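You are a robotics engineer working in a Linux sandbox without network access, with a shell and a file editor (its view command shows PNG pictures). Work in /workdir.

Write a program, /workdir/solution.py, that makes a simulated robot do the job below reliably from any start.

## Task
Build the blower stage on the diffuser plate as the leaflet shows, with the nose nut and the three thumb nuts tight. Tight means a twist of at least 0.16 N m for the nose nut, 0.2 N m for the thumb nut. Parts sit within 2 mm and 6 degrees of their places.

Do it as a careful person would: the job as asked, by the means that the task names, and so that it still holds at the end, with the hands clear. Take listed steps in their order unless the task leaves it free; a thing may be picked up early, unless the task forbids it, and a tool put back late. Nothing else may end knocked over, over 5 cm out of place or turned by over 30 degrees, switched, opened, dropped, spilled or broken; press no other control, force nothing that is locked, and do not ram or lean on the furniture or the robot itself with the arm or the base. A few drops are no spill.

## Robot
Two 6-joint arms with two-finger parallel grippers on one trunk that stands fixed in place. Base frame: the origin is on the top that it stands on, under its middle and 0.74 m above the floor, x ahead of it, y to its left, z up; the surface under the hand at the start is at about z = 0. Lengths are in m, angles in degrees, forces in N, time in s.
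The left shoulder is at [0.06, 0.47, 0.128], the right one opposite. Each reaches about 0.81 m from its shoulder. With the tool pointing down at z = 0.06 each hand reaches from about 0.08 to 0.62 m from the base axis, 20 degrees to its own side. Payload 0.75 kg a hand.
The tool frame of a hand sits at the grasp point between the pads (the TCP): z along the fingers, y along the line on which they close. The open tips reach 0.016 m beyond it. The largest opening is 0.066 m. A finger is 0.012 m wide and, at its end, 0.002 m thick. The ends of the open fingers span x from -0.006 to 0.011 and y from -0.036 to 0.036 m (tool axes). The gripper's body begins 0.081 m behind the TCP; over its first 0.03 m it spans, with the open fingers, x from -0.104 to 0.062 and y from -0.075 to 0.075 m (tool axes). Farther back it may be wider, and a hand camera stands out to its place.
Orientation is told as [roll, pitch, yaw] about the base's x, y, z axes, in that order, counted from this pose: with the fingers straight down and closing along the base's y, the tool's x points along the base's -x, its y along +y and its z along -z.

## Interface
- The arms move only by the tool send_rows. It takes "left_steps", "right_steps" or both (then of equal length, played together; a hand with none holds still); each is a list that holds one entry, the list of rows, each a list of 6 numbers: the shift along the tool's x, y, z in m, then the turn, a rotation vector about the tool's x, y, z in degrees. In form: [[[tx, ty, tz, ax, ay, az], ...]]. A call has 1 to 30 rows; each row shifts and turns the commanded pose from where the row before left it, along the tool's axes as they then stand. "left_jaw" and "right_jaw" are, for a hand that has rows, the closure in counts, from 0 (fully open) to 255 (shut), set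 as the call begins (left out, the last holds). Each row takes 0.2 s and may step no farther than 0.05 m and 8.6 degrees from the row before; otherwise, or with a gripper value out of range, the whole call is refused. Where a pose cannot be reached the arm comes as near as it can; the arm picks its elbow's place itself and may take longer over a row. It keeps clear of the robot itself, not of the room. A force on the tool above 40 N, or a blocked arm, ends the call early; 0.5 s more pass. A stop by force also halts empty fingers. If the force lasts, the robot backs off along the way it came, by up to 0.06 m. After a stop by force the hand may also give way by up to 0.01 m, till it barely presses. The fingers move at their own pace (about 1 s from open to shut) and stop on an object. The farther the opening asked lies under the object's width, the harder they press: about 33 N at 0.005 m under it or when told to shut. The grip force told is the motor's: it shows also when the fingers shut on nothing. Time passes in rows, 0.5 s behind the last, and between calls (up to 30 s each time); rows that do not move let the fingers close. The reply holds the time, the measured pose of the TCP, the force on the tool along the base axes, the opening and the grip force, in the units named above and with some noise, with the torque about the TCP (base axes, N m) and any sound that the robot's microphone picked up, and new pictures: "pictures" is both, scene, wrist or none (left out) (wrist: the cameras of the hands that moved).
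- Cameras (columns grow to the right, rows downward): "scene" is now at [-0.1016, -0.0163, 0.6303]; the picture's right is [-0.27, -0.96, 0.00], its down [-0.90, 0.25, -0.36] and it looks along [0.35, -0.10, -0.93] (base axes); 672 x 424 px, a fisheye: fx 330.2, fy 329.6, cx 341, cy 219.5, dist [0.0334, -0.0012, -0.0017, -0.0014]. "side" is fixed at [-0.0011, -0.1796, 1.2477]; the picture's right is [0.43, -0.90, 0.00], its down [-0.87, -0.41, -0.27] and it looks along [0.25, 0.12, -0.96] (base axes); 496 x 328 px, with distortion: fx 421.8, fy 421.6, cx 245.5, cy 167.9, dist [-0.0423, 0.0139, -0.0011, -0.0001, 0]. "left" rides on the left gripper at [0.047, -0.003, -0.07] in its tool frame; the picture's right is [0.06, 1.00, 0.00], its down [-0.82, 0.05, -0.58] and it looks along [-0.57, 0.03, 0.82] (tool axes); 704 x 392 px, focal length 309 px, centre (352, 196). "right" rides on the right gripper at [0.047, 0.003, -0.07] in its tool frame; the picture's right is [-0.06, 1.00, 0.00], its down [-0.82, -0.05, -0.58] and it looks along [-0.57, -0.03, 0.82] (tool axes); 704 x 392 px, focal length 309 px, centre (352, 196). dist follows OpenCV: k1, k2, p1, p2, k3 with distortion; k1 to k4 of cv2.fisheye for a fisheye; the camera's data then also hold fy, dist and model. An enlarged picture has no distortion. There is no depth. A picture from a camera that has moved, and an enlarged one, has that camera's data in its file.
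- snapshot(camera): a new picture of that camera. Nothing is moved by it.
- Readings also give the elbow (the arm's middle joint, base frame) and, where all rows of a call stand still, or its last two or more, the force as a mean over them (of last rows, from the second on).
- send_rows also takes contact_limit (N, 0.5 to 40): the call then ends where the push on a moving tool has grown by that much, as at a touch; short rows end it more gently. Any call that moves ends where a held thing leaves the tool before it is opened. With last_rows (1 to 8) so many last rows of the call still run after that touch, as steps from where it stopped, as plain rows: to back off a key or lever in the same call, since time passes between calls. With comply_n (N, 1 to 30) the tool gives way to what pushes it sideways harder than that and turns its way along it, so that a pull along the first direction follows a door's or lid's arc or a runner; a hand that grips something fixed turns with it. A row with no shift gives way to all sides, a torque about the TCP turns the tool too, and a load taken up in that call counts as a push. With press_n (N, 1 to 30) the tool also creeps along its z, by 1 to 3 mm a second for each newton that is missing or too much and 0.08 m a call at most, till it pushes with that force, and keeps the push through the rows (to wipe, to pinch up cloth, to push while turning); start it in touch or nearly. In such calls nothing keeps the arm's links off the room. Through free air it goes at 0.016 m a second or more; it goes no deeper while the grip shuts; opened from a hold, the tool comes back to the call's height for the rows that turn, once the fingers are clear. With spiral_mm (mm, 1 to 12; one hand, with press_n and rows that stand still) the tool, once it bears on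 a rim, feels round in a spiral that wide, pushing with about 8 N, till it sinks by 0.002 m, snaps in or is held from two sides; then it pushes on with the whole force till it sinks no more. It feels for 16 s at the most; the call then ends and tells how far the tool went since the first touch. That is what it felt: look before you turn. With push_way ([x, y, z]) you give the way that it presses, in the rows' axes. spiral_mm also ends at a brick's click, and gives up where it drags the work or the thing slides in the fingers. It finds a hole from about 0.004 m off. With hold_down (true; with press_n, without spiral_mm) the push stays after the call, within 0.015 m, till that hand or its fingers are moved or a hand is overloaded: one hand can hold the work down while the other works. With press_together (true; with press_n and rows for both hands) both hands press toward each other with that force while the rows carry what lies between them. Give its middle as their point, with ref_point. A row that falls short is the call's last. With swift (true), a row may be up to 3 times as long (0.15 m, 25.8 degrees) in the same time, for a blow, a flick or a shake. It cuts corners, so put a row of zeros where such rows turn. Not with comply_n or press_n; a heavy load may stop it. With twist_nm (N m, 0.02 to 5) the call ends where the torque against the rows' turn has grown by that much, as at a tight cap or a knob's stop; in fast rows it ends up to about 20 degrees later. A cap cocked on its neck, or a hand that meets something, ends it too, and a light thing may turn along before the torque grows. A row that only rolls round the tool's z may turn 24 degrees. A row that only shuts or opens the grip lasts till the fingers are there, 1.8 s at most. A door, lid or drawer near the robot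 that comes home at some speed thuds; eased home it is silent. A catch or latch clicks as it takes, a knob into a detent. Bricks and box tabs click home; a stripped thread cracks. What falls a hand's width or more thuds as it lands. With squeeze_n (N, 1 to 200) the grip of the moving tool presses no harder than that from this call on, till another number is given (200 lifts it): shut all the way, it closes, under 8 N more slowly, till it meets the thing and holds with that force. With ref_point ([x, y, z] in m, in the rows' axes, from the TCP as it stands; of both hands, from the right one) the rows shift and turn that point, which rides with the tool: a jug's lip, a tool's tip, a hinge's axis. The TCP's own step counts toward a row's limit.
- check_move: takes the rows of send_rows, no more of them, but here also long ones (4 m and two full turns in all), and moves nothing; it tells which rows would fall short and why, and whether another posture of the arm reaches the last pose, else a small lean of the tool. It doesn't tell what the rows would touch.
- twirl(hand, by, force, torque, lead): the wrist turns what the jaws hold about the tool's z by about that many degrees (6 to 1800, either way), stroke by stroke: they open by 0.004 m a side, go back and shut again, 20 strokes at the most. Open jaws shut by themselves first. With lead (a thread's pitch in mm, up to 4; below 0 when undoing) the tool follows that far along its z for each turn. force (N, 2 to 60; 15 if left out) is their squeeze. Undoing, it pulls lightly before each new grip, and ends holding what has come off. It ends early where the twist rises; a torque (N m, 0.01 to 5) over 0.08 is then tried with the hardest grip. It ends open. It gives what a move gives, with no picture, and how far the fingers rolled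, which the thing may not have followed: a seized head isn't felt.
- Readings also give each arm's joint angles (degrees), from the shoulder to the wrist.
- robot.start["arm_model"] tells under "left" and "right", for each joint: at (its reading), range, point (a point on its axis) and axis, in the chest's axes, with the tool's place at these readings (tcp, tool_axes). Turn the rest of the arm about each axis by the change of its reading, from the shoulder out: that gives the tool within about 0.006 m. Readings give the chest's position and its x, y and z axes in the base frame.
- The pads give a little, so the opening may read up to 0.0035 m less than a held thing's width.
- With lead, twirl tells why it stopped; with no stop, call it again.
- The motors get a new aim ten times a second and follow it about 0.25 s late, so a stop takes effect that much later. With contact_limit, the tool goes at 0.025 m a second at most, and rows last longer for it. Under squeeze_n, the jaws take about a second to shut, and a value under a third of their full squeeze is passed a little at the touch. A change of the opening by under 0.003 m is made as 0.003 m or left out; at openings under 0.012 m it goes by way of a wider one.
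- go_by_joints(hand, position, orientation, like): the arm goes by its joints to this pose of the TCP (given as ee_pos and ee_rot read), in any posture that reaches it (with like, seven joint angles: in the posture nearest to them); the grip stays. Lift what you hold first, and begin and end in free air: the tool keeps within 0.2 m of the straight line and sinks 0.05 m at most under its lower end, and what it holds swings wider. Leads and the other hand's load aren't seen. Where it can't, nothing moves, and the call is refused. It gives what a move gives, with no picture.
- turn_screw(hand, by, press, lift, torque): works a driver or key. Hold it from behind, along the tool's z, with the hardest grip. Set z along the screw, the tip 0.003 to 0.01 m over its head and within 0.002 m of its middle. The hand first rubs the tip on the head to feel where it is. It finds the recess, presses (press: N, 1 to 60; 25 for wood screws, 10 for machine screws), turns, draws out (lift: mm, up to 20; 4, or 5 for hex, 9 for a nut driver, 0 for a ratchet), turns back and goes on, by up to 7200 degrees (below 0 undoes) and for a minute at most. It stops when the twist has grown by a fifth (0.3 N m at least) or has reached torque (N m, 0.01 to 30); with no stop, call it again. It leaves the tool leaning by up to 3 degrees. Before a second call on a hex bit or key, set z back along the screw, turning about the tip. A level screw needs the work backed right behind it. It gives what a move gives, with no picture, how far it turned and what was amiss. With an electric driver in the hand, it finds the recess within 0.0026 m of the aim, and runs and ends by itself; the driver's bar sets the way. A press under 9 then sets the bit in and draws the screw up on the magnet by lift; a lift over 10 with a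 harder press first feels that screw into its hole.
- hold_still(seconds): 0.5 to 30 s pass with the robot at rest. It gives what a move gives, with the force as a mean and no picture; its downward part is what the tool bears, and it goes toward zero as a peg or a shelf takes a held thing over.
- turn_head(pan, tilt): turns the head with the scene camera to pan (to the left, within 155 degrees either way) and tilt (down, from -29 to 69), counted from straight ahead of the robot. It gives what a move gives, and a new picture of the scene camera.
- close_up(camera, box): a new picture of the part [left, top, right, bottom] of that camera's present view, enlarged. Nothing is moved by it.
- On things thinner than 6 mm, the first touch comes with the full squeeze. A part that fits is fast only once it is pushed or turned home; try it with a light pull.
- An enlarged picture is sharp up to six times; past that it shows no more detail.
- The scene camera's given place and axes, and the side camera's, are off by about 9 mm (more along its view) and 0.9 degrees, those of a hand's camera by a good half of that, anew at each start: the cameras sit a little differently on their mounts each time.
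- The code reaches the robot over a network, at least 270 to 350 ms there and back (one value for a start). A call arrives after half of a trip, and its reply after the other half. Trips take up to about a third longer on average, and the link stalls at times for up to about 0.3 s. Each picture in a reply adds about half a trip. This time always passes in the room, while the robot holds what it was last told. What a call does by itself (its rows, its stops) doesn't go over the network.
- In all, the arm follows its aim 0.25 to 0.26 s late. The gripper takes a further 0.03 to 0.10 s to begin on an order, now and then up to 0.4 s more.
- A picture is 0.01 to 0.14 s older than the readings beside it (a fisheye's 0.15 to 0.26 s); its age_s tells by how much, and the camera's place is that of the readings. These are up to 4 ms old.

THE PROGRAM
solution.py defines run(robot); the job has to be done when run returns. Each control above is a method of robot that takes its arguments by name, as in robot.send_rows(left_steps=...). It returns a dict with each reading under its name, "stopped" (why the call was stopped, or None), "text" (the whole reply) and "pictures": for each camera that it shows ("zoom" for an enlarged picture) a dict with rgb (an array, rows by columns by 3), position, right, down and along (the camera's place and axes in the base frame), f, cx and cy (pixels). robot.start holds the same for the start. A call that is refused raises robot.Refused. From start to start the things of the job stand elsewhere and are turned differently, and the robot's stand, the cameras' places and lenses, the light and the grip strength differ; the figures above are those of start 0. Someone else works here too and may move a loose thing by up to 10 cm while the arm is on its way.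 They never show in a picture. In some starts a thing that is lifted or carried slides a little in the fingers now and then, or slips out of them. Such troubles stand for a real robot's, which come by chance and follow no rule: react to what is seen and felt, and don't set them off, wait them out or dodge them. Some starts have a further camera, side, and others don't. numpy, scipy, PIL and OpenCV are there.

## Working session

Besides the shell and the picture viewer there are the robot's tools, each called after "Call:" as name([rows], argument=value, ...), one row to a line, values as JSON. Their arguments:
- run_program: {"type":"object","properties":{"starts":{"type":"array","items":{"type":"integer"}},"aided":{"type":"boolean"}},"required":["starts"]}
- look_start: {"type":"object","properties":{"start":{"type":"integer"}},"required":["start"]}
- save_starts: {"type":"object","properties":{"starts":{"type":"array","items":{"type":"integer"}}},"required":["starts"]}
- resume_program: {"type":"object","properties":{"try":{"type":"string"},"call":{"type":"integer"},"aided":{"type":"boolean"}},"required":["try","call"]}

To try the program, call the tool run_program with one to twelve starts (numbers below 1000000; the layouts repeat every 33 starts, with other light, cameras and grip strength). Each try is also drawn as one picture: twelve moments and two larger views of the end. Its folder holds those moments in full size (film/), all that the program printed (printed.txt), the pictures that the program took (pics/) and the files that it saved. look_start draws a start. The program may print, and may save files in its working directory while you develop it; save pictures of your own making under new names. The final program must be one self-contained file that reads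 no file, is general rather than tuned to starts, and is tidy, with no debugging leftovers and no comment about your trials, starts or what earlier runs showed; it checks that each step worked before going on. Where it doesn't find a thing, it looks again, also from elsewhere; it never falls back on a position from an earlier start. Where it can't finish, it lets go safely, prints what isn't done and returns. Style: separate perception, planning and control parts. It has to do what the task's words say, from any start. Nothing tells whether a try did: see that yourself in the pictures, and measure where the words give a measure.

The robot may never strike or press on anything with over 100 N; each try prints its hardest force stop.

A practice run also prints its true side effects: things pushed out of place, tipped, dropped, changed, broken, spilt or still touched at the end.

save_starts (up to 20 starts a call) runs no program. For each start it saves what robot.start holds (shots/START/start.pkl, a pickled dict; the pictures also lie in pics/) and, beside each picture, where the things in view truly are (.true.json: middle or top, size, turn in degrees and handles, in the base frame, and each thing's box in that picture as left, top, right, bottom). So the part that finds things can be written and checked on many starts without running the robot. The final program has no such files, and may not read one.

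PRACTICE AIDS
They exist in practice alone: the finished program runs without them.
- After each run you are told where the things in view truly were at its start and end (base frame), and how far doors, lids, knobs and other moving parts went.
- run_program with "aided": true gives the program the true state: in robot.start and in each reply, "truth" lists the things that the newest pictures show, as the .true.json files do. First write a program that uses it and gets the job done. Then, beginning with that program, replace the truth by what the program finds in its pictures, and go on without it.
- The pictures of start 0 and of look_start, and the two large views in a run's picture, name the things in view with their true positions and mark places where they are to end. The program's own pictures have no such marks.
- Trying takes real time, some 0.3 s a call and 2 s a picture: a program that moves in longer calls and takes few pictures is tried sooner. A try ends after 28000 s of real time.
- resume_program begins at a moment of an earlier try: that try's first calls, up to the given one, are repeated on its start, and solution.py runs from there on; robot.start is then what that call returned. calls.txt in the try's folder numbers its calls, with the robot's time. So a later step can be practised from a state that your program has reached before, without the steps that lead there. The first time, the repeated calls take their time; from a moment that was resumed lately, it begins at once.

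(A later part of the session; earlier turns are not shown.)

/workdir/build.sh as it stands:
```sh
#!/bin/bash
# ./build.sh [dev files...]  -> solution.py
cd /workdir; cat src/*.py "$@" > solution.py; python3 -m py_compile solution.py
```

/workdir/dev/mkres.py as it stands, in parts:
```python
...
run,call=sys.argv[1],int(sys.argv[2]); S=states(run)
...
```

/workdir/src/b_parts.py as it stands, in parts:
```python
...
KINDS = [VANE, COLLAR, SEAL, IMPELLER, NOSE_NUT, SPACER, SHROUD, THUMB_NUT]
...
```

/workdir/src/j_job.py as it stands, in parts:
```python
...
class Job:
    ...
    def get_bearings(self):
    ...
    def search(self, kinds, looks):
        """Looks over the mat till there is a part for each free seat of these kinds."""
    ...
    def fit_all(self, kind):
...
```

```bash
cd /workdir && cat src/d_see.py src/e_map.py
```

```text
# ======================================================================================
# Perception: pictures, and models laid over their edges.
# ======================================================================================

class View:
    """A picture together with the pose of its camera."""

    def __init__(self, picture, camera):
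        self.rgb = np.ascontiguousarray(picture["rgb"], np.float32)
        self.camera = camera
        self.focal = np.array([picture["f"], picture.get("fy", picture["f"])])
        self.centre = np.array([picture["cx"], picture["cy"]]) - 0.5
        self.fisheye = picture["dist"] if picture.get("model") == "fisheye" else None
        self.size = np.array(self.rgb.shape[1::-1])
        self._tensors = {}

    def tones(self):
        return 16 * np.sqrt(self.rgb)

    @property
    def eye(self):
        return self.camera[:3, 3]

    def project(self, points):
        local = (np.asarray(points, float) - self.eye) @ self.camera[:3, :3]
        if self.fisheye is None:
            flat = local[..., :2] / np.maximum(local[..., 2:], 1e-3)
        else:
            angle = np.arctan2(np.linalg.norm(local[..., :2], axis=-1), local[..., 2])
            bent = angle * (1 + sum(k * angle ** (2 * i + 2) for i, k in enumerate(self.fisheye)))
            flat = unit(local[..., :2]) * bent[..., None]
        return flat * self.focal + self.centre

    def ground(self, pixels, height):
        """Where the rays of these pixels meet a level plane. Not for a fisheye."""
        flat = (np.asarray(pixels, float) - self.centre) / self.focal
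        rays = np.concatenate([flat, np.ones_like(flat[..., :1])], -1) @ self.camera[:3, :3].T
        return self.eye + rays * (height - self.eye[2]) / np.minimum(rays[..., 2:], -1e-3)

    def shows(self, pixels, margin=2):
        return np.all((pixels >= margin) & (pixels <= self.size - 1 - margin), axis=-1)

    def sample(self, image, pixels):
        pixels = pixels.astype(np.float32)
        return cv2.remap(image, pixels[..., 0], pixels[..., 1], cv2.INTER_LINEAR)

    def pixels_per_mm(self, point):
        local = (point - self.eye) @ self.camera[:3, :3]
        return self.focal[0] * MM / max(local[2], 0.02)

    def contrast(self, blur):
        """The products xx, xy and yy of the picture's slopes, summed over its colours."""
        blur = round(blur * 2) / 2
        if blur not in self._tensors:
            smooth = cv2.GaussianBlur(self.tones, (0, 0), blur)
            x, y = cv2.Sobel(smooth, -1, 1, 0) * blur / 8, cv2.Sobel(smooth, -1, 0, 1) * blur / 8
            self._tensors[blur] = np.dstack([(x * x).sum(2), (x * y).sum(2), (y * y).sum(2)])
        return self._tensors[blur]

    def covered(self, bodies, margin=0.0, slack=0.0):
        """A mask of the pixels that these convex clouds hide, with a margin in pixels and a slack in m."""
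        mask = np.zeros(self.rgb.shape[:2], np.uint8)
        for body in bodies:
            depths = (body - self.eye) @ self.camera[:3, 2] - 0.012
            ahead, behind = depths > 0, depths <= 0
            if not ahead.any():
                continue
            shares = depths[ahead, None] / (depths[ahead, None] - depths[behind])
            cut = body[ahead, None] + (body[behind] - body[ahead, None]) * shares[..., None]
            hull = cv2.convexHull(np.round(self.project(np.vstack([body[ahead], *cut]))).astype(np.int32))
            rim = margin + slack * self.focal[0] / max(depths.mean(), 0.1)
            cv2.fillConvexPoly(mask, hull, 1)
            cv2.polylines(mask, [hull], True, 1, max(1, round(2 * rim)))
        return mask


def told_camera(picture):
    """A camera's pose in the base frame, as the robot tells it."""
    u, _, v = np.linalg.svd(np.c_[picture["right"], picture["down"], picture["along"]])
    return pose(u @ v, picture["position"])


def plate_outline():
    """The edges of the plate's bright top, which lies to the right of the way that each runs."""
    rim, ways = ring(PLATE_RADIUS, PLATE_TOP, 150)
    return joined([border(transform(pocket, POCKET_CORNERS), 2.5 * MM) for pocket in POCKETS]
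                  + [ring(BORE_RADIUS, PLATE_TOP, 80), (rim, -ways)])


def profiles(view, image, points, ways, reach, hidden):
    """Cuts through the image across model edges, from their left to their right as seen from above.

    Gives the pixels of the points, the cuts' directions, the steps along them, the image's slope
    at each step, and which cuts are in free view.
    """
    pixels = view.project(points)
    along = unit(view.project(points + ways * 0.1 * MM) - pixels)
    across = np.c_[-along[:, 1], along[:, 0]]
    steps = np.arange(-reach - 3, reach + 3.1, 0.5)
    cuts = pixels[:, None] + across[:, None] * steps[None, :, None]
    values = sum(view.sample(image, cuts + along[:, None] * side) for side in (-1, 0, 1)) / 3
    free = view.shows(cuts[:, 0]) & view.shows(cuts[:, -1])
    if hidden is not None:
        free &= view.sample(hidden, pixels[None])[0] == 0
    return pixels, across, steps, 2 * gaussian_filter1d(values, 1.6, axis=1, order=1), free


def peaks_of(strength, steps, reach):
    middle = strength[:, 1:-1]
    peaks = (middle >= strength[:, :-2]) & (middle > strength[:, 2:]) & (abs(steps[1:-1]) <= reach)
    return np.pad(peaks, ((0, 0), (1, 1)))


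def peak_place(strength, steps, index):
    index = np.clip(index, 1, len(steps) - 2)
    before, top, after = (strength[np.arange(len(index)), index + k] for k in (-1, 0, 1))
    return steps[index] + 0.25 * np.clip((before - after) / np.minimum(before - 2 * top + after, -1e-6), -1, 1)


def solve_edges(misfit, unknowns, spread, scale):
    """Robust Gauss-Newton steps under a prior about zero. Gives the unknowns and their covariance."""
    prior = np.diag(1 / spread ** 2)
    for _ in range(3):
        errors = misfit(unknowns)
        slopes = np.stack([(misfit(unknowns + step) - errors) / 1e-5 for step in np.eye(len(spread)) * 1e-5], 1)
        weights = 1 / (1 + (errors / scale) ** 2) ** 2 / (2.5 * scale) ** 2
        covariance = np.linalg.inv(slopes.T @ (slopes * weights[:, None]) + prior)
        unknowns = unknowns - covariance @ (slopes.T @ (weights * errors) + prior @ unknowns)
    return unknowns, covariance


def fit_camera(view, doubt, blockers=()):
    """Corrects a view's camera pose by the plate's edges, which may lie up to doubt pixels off.

    Gives the covariance of the pose, or None if the plate is not made out.
    """
    points, ways = plate_outline()
    grey = view.rgb.mean(2)
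    hidden = view.covered(blockers, 3)
    start, unknowns = view.camera, np.zeros(7)
    spread = np.r_[[20 * MM] * 3, [3 * DEG] * 3, 0.5]
    for reach in [r for r in (16, 11, 7, 4.5) if r <= doubt] + [3, 2, 2]:
        pixels, across, steps, slope, free = profiles(view, grey, points, ways, reach, hidden)
        peaks = peaks_of(slope, steps, reach) & (slope > np.maximum(4, 0.4 * slope.max(1))[:, None])
        found = free & peaks.any(1)
        if found.sum() < 60:
            view.camera = start
            return None
        last = len(steps) - 1 - np.argmax(peaks[:, ::-1], 1)
        edges = pixels + across * peak_place(slope, steps, last)[:, None]

        def misfit(values):
            view.camera = nudged(start, values[:6])
            return ((view.project(points[found]) - edges[found]) * across[found]).sum(1) - values[6]

        unknowns, covariance = solve_edges(misfit, unknowns, spread, max(0.35, reach / 4))
        errors = misfit(unknowns)
    if (abs(errors) < 0.6).sum() < max(60, 0.45 * free.sum()):
        view.camera = start
        return None
    return covariance[:6, :6]


def search_plate(view, middle, half_width, turn):
    """Looks for the pattern of pockets near a point, and turned up to an angle. Gives the plate's pose."""
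    count = round(half_width / MM) + 100
    offsets = np.arange(-count, count + 1) * MM
    grid = np.stack(np.broadcast_arrays(middle[0] + offsets[None], middle[1] + offsets[:, None], PLATE_TOP), -1)
    pixels = view.project(grid)
    valid = view.shows(pixels).astype(np.float32)
    bright = np.clip((view.sample(view.rgb.mean(2), pixels) - 110) / 50, -1, 1) * valid
    bright -= valid * cv2.blur(bright, (25, 25)) / np.maximum(cv2.blur(valid, (25, 25)), 0.1)
    best = None
    for yaw in np.arange(-turn, turn + 1e-6, 2 * DEG):
        pattern = np.ones((201, 201), np.float32)
        for pocket in POCKETS:
            outline = transform(pose(rot_z(yaw)) @ pocket, POCKET_CORNERS)[:, :2] / MM + 100
            cv2.fillPoly(pattern, [np.round(outline * 16).astype(np.int32)], -1, shift=4)
        cv2.circle(pattern, (100, 100), round(BORE_RADIUS / MM), -1, -1)
        scores = cv2.matchTemplate(bright, pattern - cv2.blur(pattern, (25, 25)), cv2.TM_CCORR)
        _, score, _, (column, row) = cv2.minMaxLoc(scores)
        if best is None or score > best[0]:
            best = score, pose(rot_z(yaw), grid[row + 100, column + 100] * [1, 1, 0])
    return best[1]


def free_edges(view, shape, frame, hidden):
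    """The edges of a shape that the view should show: their points and ways, in the shape's frame."""
    points, ways = shape.edges(transform(inverse(frame), view.eye))
    pixels = view.project(transform(frame, points))
    free = view.shows(pixels, 5)
    if hidden is not None:
        free &= view.sample(hidden, pixels[None])[0] == 0
    return points[free], ways[free]


def slide_over(view, shape, frame, axes, span, hidden):
    """Slides a shape along two axes to where its edges lie best on the picture's. Gives a score and the pose."""
    points, ways = free_edges(view, shape, frame, hidden)
    if len(points) < 25:
        return 0.0, frame
    points, ways = transform(frame, points), ways @ frame[:3, :3].T
    pixels = view.project(points)
    along = unit(view.project(points + ways * 0.1 * MM) - pixels)
    scale = view.pixels_per_mm(frame[:3, 3])
    step = max(0.35 * MM, 1.2 * MM / scale, span / 14)
    shifts = np.stack(np.meshgrid(*[np.arange(-round(span / step), round(span / step) + 1) * step] * 2), -1)
    shifts = shifts.reshape(-1, 2)
    slopes = np.stack([(view.project(points + axis * MM) - pixels) / MM for axis in axes])
    tensor = view.sample(view.contrast(max(1.0, 0.45 * step / MM * scale)), pixels + np.tensordot(shifts, slopes, 1))
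    x, y = along.T
    across = np.sqrt(np.maximum(tensor[..., 0] * y * y - 2 * tensor[..., 1] * x * y + tensor[..., 2] * x * x, 0))
    aside = np.sqrt(np.maximum(tensor[..., 0] + tensor[..., 2] - across ** 2, 0))
    clean = np.maximum(across - 1.5 * aside, 0)
    scores = (clean / (clean + 5)).mean(1)
    return scores.max(), shifted(frame, shifts[scores.argmax()] @ np.array(axes))


class Fit:
    """A shape laid over a picture: its pose, the share of its edges that were found, and how sure the pose is."""

    def __init__(self, frame, share=0.0, sigma=None):
        self.frame, self.share = frame, share
        self.sigma = np.full(6, np.inf) if sigma is None else sigma


def fit_shape(view, shape, frame, pivot, spread, hidden, expected=None):
    """Draws a shape onto the picture's edges.

    It may shift along and turn about the pivot's axes; spread tells how far from the expected pose.
    """
    expected = frame if expected is None else expected
    arm = inverse(pivot) @ expected
    unknowns = step_between(pivot, frame @ inverse(arm))
    scale = view.pixels_per_mm(frame[:3, 3])
    tight = max(1.5, 0.22 * scale)
    for reach in (max(3.0, 0.9 * scale), max(2.5, 0.5 * scale), max(2.0, 0.35 * scale), tight):
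        points, ways = free_edges(view, shape, frame, hidden)
        if len(points) < 25:
            return Fit(frame)
        pixels, across, steps, slope, free = profiles(view, view.tones, transform(frame, points),
                                                      ways @ frame[:3, :3].T, reach, None)
        strength = np.linalg.norm(slope, axis=2)
        peaks = peaks_of(strength, steps, reach) & (strength > 3)
        found = free & peaks.any(1)
        if found.sum() < 15:
            return Fit(frame)
        best = np.argmax(peaks * np.sqrt(strength) * np.exp(-0.5 * (steps / (0.6 * reach)) ** 2), 1)
        edges = pixels + across * peak_place(strength, steps, best)[:, None]

        def misfit(values):
            seen = view.project(transform(nudged(pivot, values) @ arm, points[found]))
            return ((seen - edges[found]) * across[found]).sum(1)

        unknowns, covariance = solve_edges(misfit, unknowns, np.asarray(spread), reach / 3)
        frame = nudged(pivot, unknowns) @ arm
    share = (abs(misfit(unknowns)) < 0.5 * tight).sum() / len(points)
    return Fit(frame, share, np.sqrt(np.diag(covariance)))


def refit_resting(view, kind, frame, hidden, span=4 * MM, turn=0.0):
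    """Fits a part that rests near a known pose, turned about the vertical by an angle at most."""
    middle = transform(frame, UP * kind.shape.height / 2)
    tries = []
    for angle in np.linspace(-turn, turn, 1 + 2 * math.ceil(turn / (60 * MM / kind.shape.radius * DEG))):
        turned = pose(rot_z(angle), middle) @ pose(None, -middle) @ frame
        tries.append(slide_over(view, kind.shape, turned, np.eye(3)[:2], span, hidden))
    spread = [5 * MM, 5 * MM, 0.7 * MM, 0.3 * DEG, 0.3 * DEG, 10 * DEG]
    fits = [fit_shape(view, kind.shape, start, pose(None, start[:3, 3]), spread, hidden)
            for _, start in sorted(tries, key=lambda entry: -entry[0])[:2]]
    return max(fits, key=lambda fit: fit.share)


def fit_held(view, kind, tool, opening, expected):
    """Fits the part between the fingers. It may have slid along them, or swung about their closing line."""
    hidden = view.covered(fingers(tool, opening), 0.6 * view.pixels_per_mm(tool[:3, 3]))
    pivot = nudged(tool, np.r_[TIPS, 0, 0, 0])
    arm = inverse(pivot) @ expected
    spread = [4 * MM, 0.7 * MM, 4 * MM, 1.5 * DEG, 8 * DEG, 2 * DEG]
    tries = [slide_over(view, kind.shape, pivot @ pose(rot_y(swing * DEG)) @ arm, tool[:3, [0, 2]].T, 5 * MM, hidden)
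             for swing in (0, -3, 3, -7, 7, -12, 12, -18, 18)]
    starts = [expected] + [start for _, start in sorted(tries, key=lambda entry: -entry[0])[:3]]
    return max((fit_shape(view, kind.shape, start, pivot, spread, hidden, expected) for start in starts),
               key=lambda fit: fit.share)



# ======================================================================================
# Perception: the map of the bench.
# ======================================================================================

class Part:
    """A part at rest."""

    def __init__(self, kind, frame):
        self.kind, self.frame = kind, frame

    @property
    def upright(self):
        return is_upright(self.frame)

    @property
    def middle(self):
        return transform(self.frame, UP * self.kind.shape.height / 2)

    def bodies(self):
        shape = self.kind.shape
        return [transform(self.frame, tier) for tier in (shape.tiers if self.upright else [shape.hull])]


def footprints_overlap(first, second):
    outlines = [cv2.convexHull(np.float32(np.vstack(part.bodies())[:, :2] / MM)) for part in (first, second)]
    return cv2.intersectConvexConvex(*outlines)[0] > 0.2 * min(map(cv2.contourArea, outlines))


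def greenness(logs):
    return logs[..., 1] - 0.6 * logs[..., 0] - 0.4 * logs[..., 2]


def mat_coloured(logs):
    return (greenness(logs) > 0.09) & (logs.argmax(-1) == 1) & (abs(logs[..., 0] - logs[..., 2]) < 0.3)


def find_mat(view):
    """The outline of the mat that covers the bench, or None."""
    xs, ys = np.arange(-0.6, 0.7, 4 * MM), np.arange(-0.9, 0.9, 4 * MM)
    pixels = view.project(np.stack(np.broadcast_arrays(xs[None], ys[:, None], 0.0), -1))
    green = mat_coloured(np.log(view.sample(cv2.GaussianBlur(view.rgb, (0, 0), 1), pixels) + 6))
    green = cv2.morphologyEx(green.astype(np.uint8), cv2.MORPH_OPEN, np.ones((7, 7)))
    patches = [patch for patch in cv2.findContours(green, cv2.RETR_EXTERNAL, cv2.CHAIN_APPROX_SIMPLE)[0]
               if cv2.contourArea(patch) > 1500]
    if not patches:
        return None
    corners = cv2.boxPoints(cv2.minAreaRect(np.vstack(patches)))
    return np.c_[corners * 4 * MM + [xs[0], ys[0]], np.zeros(4)]


def find_leaflet(view):
    """The pose of the middle of the leaflet's foot, with x pointing behind it, or None."""
    xs, ys = np.arange(0.11, 0.42, 2 * MM), np.arange(-0.6, 0.6, 2 * MM)
    pixels = view.project(np.stack(np.broadcast_arrays(xs[None], ys[:, None], 0.0), -1))
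    darkest = view.sample(view.rgb.min(2), pixels)
    white = (darkest > (np.median(darkest[:, :25]) + np.percentile(darkest, 95)) / 2).astype(np.uint8)
    white &= 1 - view.sample(view.covered([circle(PLATE_RADIUS, PLATE_TOP, 24)], 2), pixels)
    count, labels, stats, _ = cv2.connectedComponentsWithStats(white)
    if count < 2:
        return None
    sheet = labels == 1 + np.argmax(stats[1:, cv2.CC_STAT_AREA])
    front = np.c_[xs[sheet.argmax(1)], ys][sheet.any(1)]
    best = np.zeros(len(front), bool)
    for yaw in np.arange(-30, 30, 0.5) * DEG:
        depths = front @ heading(yaw)[:2]
        near = abs(depths[:, None] - depths[::5]) < 3 * MM
        if near.sum(0).max() > best.sum():
            best, turn = near[:, near.sum(0).argmax()], yaw
    ends = front[best][[0, -1]]
    if abs(np.linalg.norm(ends[1] - ends[0]) - LEAFLET_WIDTH) > 0.04:
        return None
    return pose(rot_z(turn), [*ends.mean(0), 0])


def outside(view, pieces, frame, pixels):
    """How many pixels each of these lies outside of a shape's silhouette."""
    distances = []
    for piece in pieces:
        projected = view.project(transform(frame, piece))
        corners = projected[cv2.convexHull(projected.astype(np.float32), returnPoints=False)[:, 0]]
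        normals = unit(np.roll(corners, -1, 0) - corners)[:, ::-1] * [1, -1]
        distances.append((pixels @ normals.T - (corners * normals).sum(1)).max(1))
    return np.min(distances, 0)


def fit_silhouette(view, kind, attitude, outline, centre):
    """Lays a resting part over the outline of a patch. Gives its pose, and the misfit in pixels."""
    shape = kind.shape
    middle = transform(attitude, shape.pieces[0].mean(0))
    spot = view.ground(centre, middle[2]) * [1, 1, 0]

    def frame_of(values):
        return pose(rot_z(values[2]), spot + [values[0], values[1], 0]) @ pose(None, -middle * [1, 1, 0]) @ attitude

    def misfit(values):
        return outside(view, shape.pieces, frame_of(values), outline) - values[3]

    def cost(values):
        return math.sqrt(np.mean(np.minimum(misfit(values) ** 2, (2 * scale) ** 2)) + 0.3 * values[3] ** 2)

    scale = 1 + 0.02 * shape.radius / MM * view.pixels_per_mm(spot)
    period = 120 if kind is SHROUD else 360 if kind is VANE or is_lying(attitude) else 1
    starts = sorted((np.array([0, 0, yaw * DEG, 0.0]) for yaw in range(0, period, 15)),
                    key=lambda values: np.abs(misfit(values)).mean())
    chosen, fits = [], []
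    for values in starts:
        if len(chosen) < 6 and all(abs(wrap(values[2] - other[2], period * DEG)) > period * DEG / 9 for other in chosen):
            chosen.append(values)
    for values in chosen:
        spread = np.array([0.05, 0.05, 20 if period > 1 else 1e-4, 0.3])
        for width in (3 * scale, scale):
            values = solve_edges(misfit, values, spread, width)[0]
        fits.append(values)
    best = min(fits, key=cost)
    return frame_of(best), cost(best) / scale


class Patch:
    """Pixels of one colour family that stand out from the mat."""

    def __init__(self, view, family, pixels, contour, logs, blind):
        self.mask = cv2.fillPoly(np.zeros_like(pixels), [contour if family == "blue" else cv2.convexHull(contour)], 1)
        outline = cv2.findContours(self.mask, cv2.RETR_EXTERNAL, cv2.CHAIN_APPROX_NONE)[0][0][:, 0]
        free = cv2.dilate(blind, np.ones((5, 5)))[outline[:, 1], outline[:, 0]] == 0
        self.outline, self.whole = outline[free][::1 + free.sum() // 120].astype(float), free.mean()
        self.box, self.centre = np.r_[outline.min(0), outline.max(0)], outline.mean(0)
        self.spot = view.ground(self.centre, 0.01)
        self.detail, self.steepness = view.pixels_per_mm(self.spot), unit(view.eye - self.spot)[2]
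        self.area = self.mask.sum() * (MM / self.detail) ** 2
        self.colour = family
        if family == "warm":
            red, green, blue = np.median(logs[(self.mask & pixels if (self.mask & pixels).any() else self.mask) > 0], 0)
            self.colour = "brass" if red - green < 0.5 else "orange" if green - blue > 0.2 else "red"

    def candidates(self):
        """The kinds of part that the patch might be."""
        if self.whole < 0.6 or self.steepness < 0.55:
            return []
        return [kind for kind in KINDS if kind.colour == self.colour
                and (0.2 if kind is VANE else 0.9) < self.area / kind.shape.radius ** 2 < 11]


def find_patches(view, hidden):
    """The warm, blue and grey patches on the mat, and a mask of the bare mat."""
    logs = np.log(cv2.GaussianBlur(view.rgb, (0, 0), 0.7) + 6)
    mat = mat_coloured(logs) & (hidden == 0)
    if mat.sum() < 2000:
        return [], np.zeros_like(mat)
    typical = np.median(logs[mat], 0)
    logs -= typical
    light = logs.mean(2)
    mat &= light > -0.8
    span = (int(50 * view.pixels_per_mm(view.ground(view.centre, 0))) | 1,) * 2
    around = cv2.blur(light * mat, span) / (cv2.blur(mat.astype(np.float32), span) + 0.02)
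    warm, blue = logs[..., 0] - logs[..., 2] > 0.42, logs[..., 2] - logs[..., 0] > 0.36
    labels = cv2.connectedComponents((warm | (view.rgb[..., 0] > 225) & (hidden == 0)).astype(np.uint8))[1]
    tinted = np.bincount(labels[warm], minlength=labels.max() + 1) > 0.3 * np.bincount(labels.ravel())
    warm, coloured = tinted[labels], warm
    grey = ((-greenness(logs) > 0.62 * greenness(typical)) | (light < around - 0.6)) & ~warm & ~blue
    blind, patches = np.pad(hidden[1:-1, 1:-1], 1, constant_values=1), []
    for family, mask in (("blue", blue), ("warm", warm), ("grey", grey)):
        pixels = cv2.morphologyEx((mask & (blind == 0)).astype(np.uint8), cv2.MORPH_OPEN, np.ones((3, 3)))
        pixels = cv2.morphologyEx(pixels, cv2.MORPH_CLOSE, np.ones((3, 3)))
        for contour in cv2.findContours(pixels, cv2.RETR_EXTERNAL, cv2.CHAIN_APPROX_NONE)[0]:
            detail = view.pixels_per_mm(view.ground(contour[0, 0], 0.01))
            if cv2.contourArea(cv2.convexHull(contour)) > max(25, 80 * detail ** 2):
                patches.append(Patch(view, family, pixels & (coloured | ~warm), contour, logs, blind))
        for patch in patches:
            blind = blind | cv2.dilate(patch.mask, np.ones((3, 3)))
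    return patches, (blind == 0) & ~(warm | blue | grey)


def identify(view, patch, hidden, tumbled):
    """The part that a patch is, or None. Parts are expected upright, unless their kind is among the tumbled."""
    best, least = None, 0.33
    for kind in patch.candidates():
        for attitude in kind.attitudes:
            frame, misfit = fit_silhouette(view, kind, attitude, patch.outline, patch.centre)
            if misfit < 1.9:
                turn = 5 * DEG if patch.colour in ("brass", "red", "blue") or is_lying(attitude) else 0
                fit = refit_resting(view, kind, frame, hidden, 9 * MM, turn)
                score = fit.share - 0.1 * misfit - 0.2 * (not is_upright(attitude) and kind not in tumbled)
                if score > least:
                    best, least = Part(kind, fit.frame), score
    return best


class Bench:
    """What is known to stand where."""

    SHARP = 1.9

    def __init__(self, base, mat, leaflet):
        self.base, self.mat, self.leaflet = base, mat, leaflet
        self.loose, self.seated, self.tumbled = [], [], {NOSE_NUT}

    def free_seats(self, kind):
        taken = [part.frame[:3, 3] for part in self.seated if part.kind is kind]
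        return [seat for seat in kind.seats if all(np.linalg.norm(seat[:3, 3] - place) > 0.01 for place in taken)]

    def loose_ones(self, kind):
        return [part for part in self.loose if part.kind is kind]

    def lacks(self, kind):
        return len(self.loose_ones(kind)) < len(self.free_seats(kind))

    def robot_bodies(self):
        return [transform(self.base, drum(radius, height) + [x, y, 0]) for x, y, radius, height in ROBOT_POSTS]

    def room_from_robot(self, tool, opening):
        """How far a hand keeps from the robot's feet and mast."""
        x, y, radius, height = ROBOT_POSTS.T
        tool = inverse(self.base) @ tool
        if (np.hypot(tool[0, 3] - x, tool[1, 3] - y) - radius).min() > 0.2:
            return 0.1
        points = transform(tool, np.vstack([HAND_CLOUD, finger_cloud(opening)])[::3])[..., None]
        return np.maximum(np.hypot(points[:, 0] - x, points[:, 1] - y) - radius, points[:, 2] - height).min()

    def fixed_bodies(self):
        return (PLATE_BODIES + [transform(self.leaflet, slab) for slab in LEAFLET_SLABS]
                + [body for part in self.seated for body in part.bodies()])

    def on_mat(self, points, margin):
        outline = self.mat[:, :2].astype(np.float32)
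        return np.array([cv2.pointPolygonTest(outline, (x, y), True) > margin for x, y in points[:, :2]])

    def hidden(self, view, hand):
        """A mask of the pixels in which the mat can't be seen."""
        return (view.covered(hand, 2, 0.8 * MM) | view.covered(self.fixed_bodies(), 1, 2 * MM)
                | view.covered(self.robot_bodies(), 1, 4 * MM) | (1 - view.covered([self.mat])))

    def enter(self, part):
        """Puts a part on the map, in place of those that it would overlap."""
        self.loose = [other for other in self.loose if not footprints_overlap(part, other)] + [part]

    def mask_of_parts(self, view):
        return view.covered([body for part in self.loose for body in part.bodies()], 1, 4 * MM) > 0

    def explains(self, view, patch):
        return (patch.mask & self.mask_of_parts(view)).sum() > 0.75 * patch.mask.sum()

    def update(self, view, hand):
        """Takes in a picture. Gives the patches that need a closer look, and a mask of the bare mat."""
        hidden = self.hidden(view, hand)
        patches, bare = find_patches(view, hidden)
        for part in list(self.loose):
            outline = view.covered([transform(part.frame, piece) for piece in part.kind.shape.pieces]) > 0
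            shown = (outline & (hidden == 0)).sum()
            expected = 0.4 * (part.kind.shape.radius / MM * view.pixels_per_mm(part.middle)) ** 2
            if shown > max(60, expected, 0.6 * outline.sum()) and (outline & bare).sum() > 0.93 * shown:
                self.loose.remove(part)
        doubts = []
        for patch in patches:
            if not patch.candidates() or self.explains(view, patch):
                continue
            if patch.detail < self.SHARP and max(patch.box[2:] - patch.box[:2]) < 150:
                doubts.append(patch)
            elif part := identify(view, patch, hidden, self.tumbled):
                self.enter(part)
        return doubts, bare
```

```bash
cd /workdir && cat dev/devlib.py dev/kept.py dev/ed.py dev/mkres.py && cat > dev/m_b.py <<'EOF'
MAXTR = 5
def main(j):
    j.get_bearings(); j.search(KINDS, 40)
    for kind in KINDS[1:]: j.fit_all(kind)
    j.call(None)
EOF
./build.sh dev/devlib.py dev/wrap.py dev/m_b.py && echo built
```

```text
import pickle
np.set_printoptions(precision=3, suppress=True, linewidth=200)
class Log:
    def __init__(s, robot):
        s.r = robot; s.start = robot.start; s.Refused = robot.Refused; s.log = [('start', {}, s.strip(robot.start))]
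    def strip(s, r):
        d = dict(r); d['pictures'] = {c: {k: v for k, v in p.items() if k != 'rgb'} for c, p in r.get('pictures', {}).items()}
        return d
    def __getattr__(s, name):
        def f(**k):
            r = getattr(s.r, name)(**k)
            s.log.append((name, k, s.strip(r)))
            return r
        return f
    def save(s): pickle.dump(s.log, open('log.pkl', 'wb'))
KEPT = []
def keep(tag, view, **more):
    KEPT.append(dict(tag=tag, rgb=view.rgb.astype(np.uint8), camera=view.camera, f=view.focal[0], fy=view.focal[1], cx=view.centre[0] + .5, cy=view.centre[1] + .5,
                     dist=view.fisheye, model=None if view.fisheye is None else 'fisheye', joints=getattr(view, 'joints', None), **more))
def save_kept(): pickle.dump(KEPT, open('kept.pkl', 'wb'))
import sys,glob,pickle
for f in sorted(glob.glob('/workdir/src/*.py')): exec(compile(open(f).read(),f,'exec'))
sys.path.insert(0,'/workdir'); from mont import montage
np.set_printoptions(precision=3, suppress=True, linewidth=200)
def kept(run):
    K=pickle.load(open(glob.glob(f'/workdir/runs/{run}*/kept.pkl')[0] if '/' not in run else run+'/kept.pkl','rb'))
    for k in K:
        if 'rgb' in k and k['rgb'].ndim<3: k['rgb']=cv2.imdecode(k['rgb'],1)
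    return K
def viewof(k):
    v=View(k,k['camera'].copy()); v.joints=k.get('joints'); return v
def bgr(k): return np.ascontiguousarray((k['rgb'] if isinstance(k,dict) else k.rgb.astype(np.uint8))[:,:,::-1])
def dots(im,uv,col=(0,0,255),r=1.0):
    for u in np.asarray(uv).reshape(-1,2):
        if abs(u).max()<5000: cv2.circle(im,(int(u[0]*16),int(u[1]*16)),int(16*r),col,-1,cv2.LINE_AA,4)
    return im
def sheet(ims,cols,scale=1.0,out='/workdir/v/a.png'):
    h=max(i.shape[0] for i in ims); w=max(i.shape[1] for i in ims); rows=-(-len(ims)//cols)
    S=np.zeros((rows*h,cols*w,3),np.uint8)
    for n,i in enumerate(ims): S[n//cols*h:n//cols*h+i.shape[0],n%cols*w:n%cols*w+i.shape[1]]=i
    cv2.imwrite(out,cv2.resize(S,None,fx=scale,fy=scale,interpolation=cv2.INTER_AREA if scale<1 else cv2.INTER_CUBIC))
def label(im,t): cv2.putText(im,str(t),(3,14),0,.5,(0,255,255),1,cv2.LINE_AA); return im
def overlay(v,kind,T,im=None,hidden=None,col=(0,0,255)):
    im=bgr(v) if im is None else im
    P,W=free_edges(v,kind.shape,T,hidden); return dots(im,v.project(transform(T,P)),col,.8)
KN={k.name:k for k in KINDS}
def runlog(run): return pickle.load(open(glob.glob(f'/workdir/runs/{run}*/log.pkl')[0],'rb'))
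def told(r,h): return pose(Rotation.from_euler('xyz',r[h+'_ee_rot'],degrees=True).as_matrix()@FINGERS_DOWN,np.array(r[h+'_ee_pos'])-[0.06,.47 if h=='left' else -.47,.128])
def replay(run,h):
    aim=None; out=[]
    for i,(n,k,r) in enumerate(runlog(run)):
        if n=='go_by_joints' and k['hand']==h: aim=told({h+'_ee_pos':k['position'],h+'_ee_rot':k['orientation']},h)
        if n=='send_rows' and h+'_steps' in k:
            for row in k[h+'_steps'][0]: aim=nudged(aim,np.r_[row[:3],np.radians(row[3:])])
            out.append((i,r['clock'],len(k[h+'_steps'][0]),backward(aim),backward(told(r,h)),r))
    return out
def survey(run):
    """views with final calibration"""
    K=kept(run); M={}
    for k in K:
        if k['tag']=='model':
            m=ArmModel(k['side'],k['rough']); m._adopt(k['unknowns']); M[k['side']]=m; B=Bench(k['base'],find_mat(viewof(K[0])),k['leaflet'])
    B.base=pose(rot_z(math.atan2(*(M['left'].base-M['right'].base)[:2,3]*[-1,1])),(M['left'].base+M['right'].base)[:3,3]*[.5,.5,0])@pose(None,[-.06,0,0])
    V=[]
    for k in K:
        if k['tag'] in('plate','survey'):
            v=viewof(k); v.camera=M[k['side']].camera(k['joints']); v.tool=M[k['side']].tool(k['joints']); v.k=k; v.model=M[k['side']]; V.append(v)
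    return B,M,V
def states(run): return pickle.load(open(glob.glob(f'/workdir/runs/{run}*/states.pkl')[0],'rb'))
def benchof(S):
    B=Bench(S['base'],S['mat'],S['leaflet']); B.loose,B.seated=([Part(KINDS[k],f) for k,f,d in S[n]] for n in('loose','seated')); M={}
    for s,A in S['arms'].items(): M[s]=ArmModel(s,A['rough']); M[s]._adopt(A['unknowns']); M[s].sightings=A['sightings']
    return B,M
def show(K,idx,cols=3,scale=.75):
    ims=[]
    for i in idx:
        v=viewof(K[i]); im=bgr(v)
        for tag,k,f,sh in K[i].get('fits',[])[-1:]: overlay(v,KINDS[k],f,im)
        ims.append(label(im,f"{i} {[(t,KINDS[k].name[-6:],round(sh,2)) for t,k,f,sh in K[i].get('fits',[])]}"))
    sheet(ims,cols,scale)
def sub(f,a,b):
    f='/workdir/'+f; s=open(f).read(); assert s.count(a)==1,(f,s.count(a),a); open(f,'w').write(s.replace(a,b))
def cut(f,a,b,new):
    """replace from the start of a up to (not including) b"""
    f='/workdir/'+f; s=open(f).read(); assert s.count(a)==1,(f,s.count(a),a); i=s.index(a); j=s.index(b,i) if b else len(s); open(f,'w').write(s[:i]+new+s[j:])
# usage: mkres.py run call [stateindex] -> dev/res.py with RESUME
exec(open('/workdir/dev/kept.py').read())
import base64
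run,call=sys.argv[1],int(sys.argv[2]); S=states(run)
s=S[int(sys.argv[3])][1] if len(sys.argv)>3 else [x for t,x in S if x['call']<=call][-1]
for h in s['arms']:
    aim=None
    for i,(n,k,r) in enumerate(runlog(run)[:call+1]):
        if n=='go_by_joints' and k['hand']==h: aim=told({h+'_ee_pos':k['position'],h+'_ee_rot':k['orientation']},h)
        if n=='send_rows' and h+'_steps' in k:
            for row in k[h+'_steps'][0]: aim=nudged(aim,np.r_[row[:3],np.radians(row[3:])])
    if aim is not None: s['arms'][h]['aim']=aim
open('/workdir/dev/res.py','w').write(f"import base64\nRESUME = pickle.loads(base64.b64decode({base64.b64encode(pickle.dumps(s))!r}))\n")
print([(i,t,x['call']) for i,(t,x) in enumerate(S)], 'took', s['call'])
built
```

Call:
run_program(starts=[13,9,3,20])

```text
start 13: the program ran to its end; ended at 1097 s after 587 calls; force stops 0; side effects: none; picture: runs/031_start13/film.png
truly, at the start (base frame, m): diffuser vane middle [0.229, 0.143, 0.011], turned -37.0 degrees; diffuser vane middle [0.228, 0.415, 0.011], turned 173.0 degrees; diffuser vane middle [0.144, -0.057, 0.011], turned 98.0 degrees; diffuser vane middle [0.171, 0.236, 0.011], turned -103.0 degrees; diffuser vane middle [0.273, 0.252, 0.011], turned -71.0 degrees; diffuser vane middle [0.363, 0.222, 0.011], turned 56.0 degrees; diffuser vane middle [0.214, 0.233, 0.011], turned -116.0 degrees; diffuser vane middle [0.151, 0.336, 0.011], turned -102.0 degrees; diffuser vane middle [0.381, 0.276, 0.011], turned -77.0 degrees; shaft collar middle [0.501, 0.418, 0.005], turned -80.0 degrees; labyrinth seal middle [0.371, 0.354, 0.006], turned -121.0 degrees; stage impeller middle [0.604, 0.263, 0.023], turned -166.0 degrees; inlet shroud middle [0.481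, -0.411, 0.023], turned -114.0 degrees; spacer sleeve middle [0.331, -0.139, 0.008], turned 160.0 degrees; spacer sleeve middle [0.28, -0.264, 0.008], turned 58.0 degrees; spacer sleeve middle [0.376, -0.146, 0.008], turned -78.0 degrees
truly, at the end (base frame, m): diffuser vane middle [0.229, 0.143, 0.011], turned -37.0 degrees; diffuser vane middle [0.228, 0.415, 0.011], turned 173.0 degrees; diffuser vane middle [0.144, -0.057, 0.011], turned 98.0 degrees; diffuser vane middle [0.171, 0.236, 0.011], turned -103.0 degrees; diffuser vane middle [0.273, 0.252, 0.011], turned -71.0 degrees; diffuser vane middle [0.363, 0.222, 0.011], turned 56.0 degrees; diffuser vane middle [0.214, 0.233, 0.011], turned -116.0 degrees; diffuser vane middle [0.151, 0.336, 0.011], turned -102.0 degrees; diffuser vane middle [0.381, 0.276, 0.011], turned -77.0 degrees; shaft collar middle [0.31, 0.0, 0.041], turned 159.0 degrees; labyrinth seal middle [0.31, 0.0, 0.038], turned 154.0 degrees; stage impeller middle [0.31, 0.0, 0.069], turned -167.0 degrees; inlet shroud middle [0.323, -0.001, 0.089], turned -90.0 degrees; spacer sleeve middle [0.263, -0.082, 0.058], turned 133.0 degrees; spacer sleeve middle [0.263, 0.081, 0.058], turned -2.0 degrees; nose nut middle [0.31, 0.0, 0.105], turned 51.0 degrees
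clock 1096.9 calls 588 pics 91 real 2124 cpu 20 seated 11

start 9: the program ran to its end; ended at 1198 s after 641 calls; force stops 0; side effects: none; picture: runs/031_start9/film.png
truly, at the start (base frame, m): diffuser vane middle [0.212, 0.142, 0.011], turned 79.0 degrees; diffuser vane middle [0.299, 0.081, 0.011], turned -159.0 degrees; diffuser vane middle [0.293, 0.375, 0.011], turned 145.0 degrees; diffuser vane middle [0.414, 0.003, 0.011], turned -21.0 degrees; diffuser vane middle [0.326, 0.133, 0.011], turned 23.0 degrees; diffuser vane middle [0.06, 0.184, 0.011], turned -60.0 degrees; diffuser vane middle [0.055, -0.094, 0.011], turned -113.0 degrees; diffuser vane middle [0.245, 0.036, 0.011], turned 168.0 degrees; diffuser vane middle [0.094, 0.038, 0.011], turned -70.0 degrees; shaft collar middle [0.175, 0.27, 0.005], turned 122.0 degrees; labyrinth seal middle [0.316, 0.293, 0.006], turned -148.0 degrees; stage impeller middle [0.487, 0.2, 0.023], turned 71.0 degrees; inlet shroud middle [0.332, -0.565, 0.023], turned -143.0 degrees; spacer sleeve middle [0.354, 0.069, 0.008], turned 87.0 degrees; spacer sleeve middle [0.431, -0.193, 0.008], turned 110.0 degrees; spacer sleeve middle [0.291, -0.405, 0.008], turned -89.0 degrees
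truly, at the end (base frame, m): diffuser vane middle [0.212, 0.142, 0.011], turned 79.0 degrees; diffuser vane middle [0.299, 0.081, 0.011], turned -159.0 degrees; diffuser vane middle [0.293, 0.375, 0.011], turned 145.0 degrees; diffuser vane middle [0.414, 0.003, 0.011], turned -21.0 degrees; diffuser vane middle [0.326, 0.133, 0.011], turned 23.0 degrees; diffuser vane middle [0.06, 0.184, 0.011], turned -60.0 degrees; diffuser vane middle [0.055, -0.094, 0.011], turned -113.0 degrees; diffuser vane middle [0.245, 0.036, 0.011], turned 168.0 degrees; diffuser vane middle [0.094, 0.038, 0.011], turned -70.0 degrees; shaft collar middle [0.26, -0.1, 0.041], turned 31.0 degrees; labyrinth seal middle [0.26, -0.1, 0.038], turned -88.0 degrees; stage impeller middle [0.26, -0.1, 0.069], turned 40.0 degrees; inlet shroud middle [0.253, -0.089, 0.089], turned 30.0 degrees; spacer sleeve middle [0.213, -0.018, 0.058], turned 177.0 degrees; spacer sleeve middle [0.213, -0.181, 0.058], turned -60.0 degrees; nose nut middle [0.26, -0.1, 0.105], turned 115.0 degrees
clock 1198.1 calls 642 pics 94 real 2348 cpu 19 seated 11

start 3: the program ran to its end; ended at 1087 s after 577 calls; force stops 0; side effects: none; picture: runs/031_start3/film.png
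truly, at the start (base frame, m): diffuser vane middle [0.266, 0.074, 0.011], turned -162.0 degrees; diffuser vane middle [0.393, 0.142, 0.011], turned -87.0 degrees; diffuser vane middle [0.208, 0.246, 0.011], turned -172.0 degrees; diffuser vane middle [0.202, 0.325, 0.011], turned 105.0 degrees; diffuser vane middle [0.382, 0.427, 0.011], turned -94.0 degrees; diffuser vane middle [0.222, 0.164, 0.011], turned -26.0 degrees; diffuser vane middle [0.427, -0.177, 0.011], turned -106.0 degrees; diffuser vane middle [0.48, -0.184, 0.011], turned 28.0 degrees; diffuser vane middle [0.356, 0.055, 0.011], turned 119.0 degrees; shaft collar middle [0.092, 0.193, 0.005], turned -122.0 degrees; labyrinth seal middle [0.199, 0.093, 0.006], turned 163.0 degrees; stage impeller middle [0.363, 0.275, 0.023], turned -138.0 degrees; inlet shroud middle [0.379, -0.491, 0.023], turned 136.0 degrees; spacer sleeve middle [0.477, -0.085, 0.008], turned 125.0 degrees; spacer sleeve middle [0.329, -0.304, 0.008], turned -118.0 degrees; spacer sleeve middle [0.123, -0.283, 0.008], turned -138.0 degrees
truly, at the end (base frame, m): diffuser vane middle [0.266, 0.074, 0.011], turned -162.0 degrees; diffuser vane middle [0.393, 0.142, 0.011], turned -87.0 degrees; diffuser vane middle [0.208, 0.246, 0.011], turned -172.0 degrees; diffuser vane middle [0.202, 0.325, 0.011], turned 105.0 degrees; diffuser vane middle [0.382, 0.427, 0.011], turned -94.0 degrees; diffuser vane middle [0.222, 0.164, 0.011], turned -26.0 degrees; diffuser vane middle [0.427, -0.177, 0.011], turned -106.0 degrees; diffuser vane middle [0.48, -0.184, 0.011], turned 28.0 degrees; diffuser vane middle [0.356, 0.055, 0.011], turned 119.0 degrees; shaft collar middle [0.31, -0.1, 0.041], turned 147.0 degrees; labyrinth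 seal middle [0.31, -0.1, 0.038], turned 71.0 degrees; stage impeller middle [0.31, -0.1, 0.069], turned -79.0 degrees; inlet shroud middle [0.323, -0.101, 0.089], turned -90.0 degrees; spacer sleeve middle [0.263, -0.019, 0.058], turned -58.0 degrees; spacer sleeve middle [0.404, -0.1, 0.058], turned 102.0 degrees; nose nut middle [0.31, -0.1, 0.105], turned -162.0 degrees
clock 1086.6 calls 578 pics 83 real 2135 cpu 18 seated 11

start 20: the program ran to its end; ended at 1028 s after 555 calls; force stops 0; side effects: none; picture: runs/031_start20/film.png
truly, at the start (base frame, m): diffuser vane middle [0.234, 0.297, 0.011], turned -71.0 degrees; diffuser vane middle [0.114, -0.114, 0.011], turned 122.0 degrees; diffuser vane middle [0.058, 0.172, 0.011], turned 135.0 degrees; diffuser vane middle [0.311, 0.283, 0.011], turned -172.0 degrees; diffuser vane middle [0.332, 0.104, 0.011], turned -166.0 degrees; diffuser vane middle [0.484, 0.083, 0.011], turned -105.0 degrees; diffuser vane middle [0.34, 0.143, 0.011], turned 169.0 degrees; diffuser vane middle [0.1, 0.002, 0.011], turned 24.0 degrees; diffuser vane middle [0.449, -0.034, 0.011], turned -116.0 degrees; shaft collar middle [0.191, 0.148, 0.005], turned -60.0 degrees; labyrinth seal middle [0.372, 0.39, 0.006], turned -91.0 degrees; stage impeller middle [0.473, 0.358, 0.023], turned 79.0 degrees; inlet shroud middle [0.423, -0.459, 0.023], turned -100.0 degrees; spacer sleeve middle [0.287, -0.46, 0.008], turned -68.0 degrees; spacer sleeve middle [0.345, -0.241, 0.008], turned 84.0 degrees; spacer sleeve middle [0.473, 0.034, 0.008], turned -114.0 degrees
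truly, at the end (base frame, m): diffuser vane middle [0.234, 0.297, 0.011], turned -71.0 degrees; diffuser vane middle [0.114, -0.114, 0.011], turned 122.0 degrees; diffuser vane middle [0.058, 0.172, 0.011], turned 135.0 degrees; diffuser vane middle [0.311, 0.283, 0.011], turned -172.0 degrees; diffuser vane middle [0.332, 0.104, 0.011], turned -166.0 degrees; diffuser vane middle [0.484, 0.083, 0.011], turned -105.0 degrees; diffuser vane middle [0.34, 0.143, 0.011], turned 169.0 degrees; diffuser vane middle [0.1, 0.002, 0.011], turned 24.0 degrees; diffuser vane middle [0.449, -0.034, 0.011], turned -116.0 degrees; shaft collar middle [0.31, -0.05, 0.041], turned -150.0 degrees; labyrinth seal middle [0.31, -0.05, 0.038], turned -156.0 degrees; stage impeller middle [0.311, -0.05, 0.069], turned 18.0 degrees; inlet shroud middle [0.303, -0.039, 0.089], turned 30.0 degrees; spacer sleeve middle [0.263, -0.131, 0.058], turned 114.0 degrees; spacer sleeve middle [0.404, -0.05, 0.058], turned -83.0 degrees; nose nut middle [0.31, -0.05, 0.105], turned 151.0 degrees
clock 1027.8 calls 556 pics 85 real 2002 cpu 20 seated 11
```

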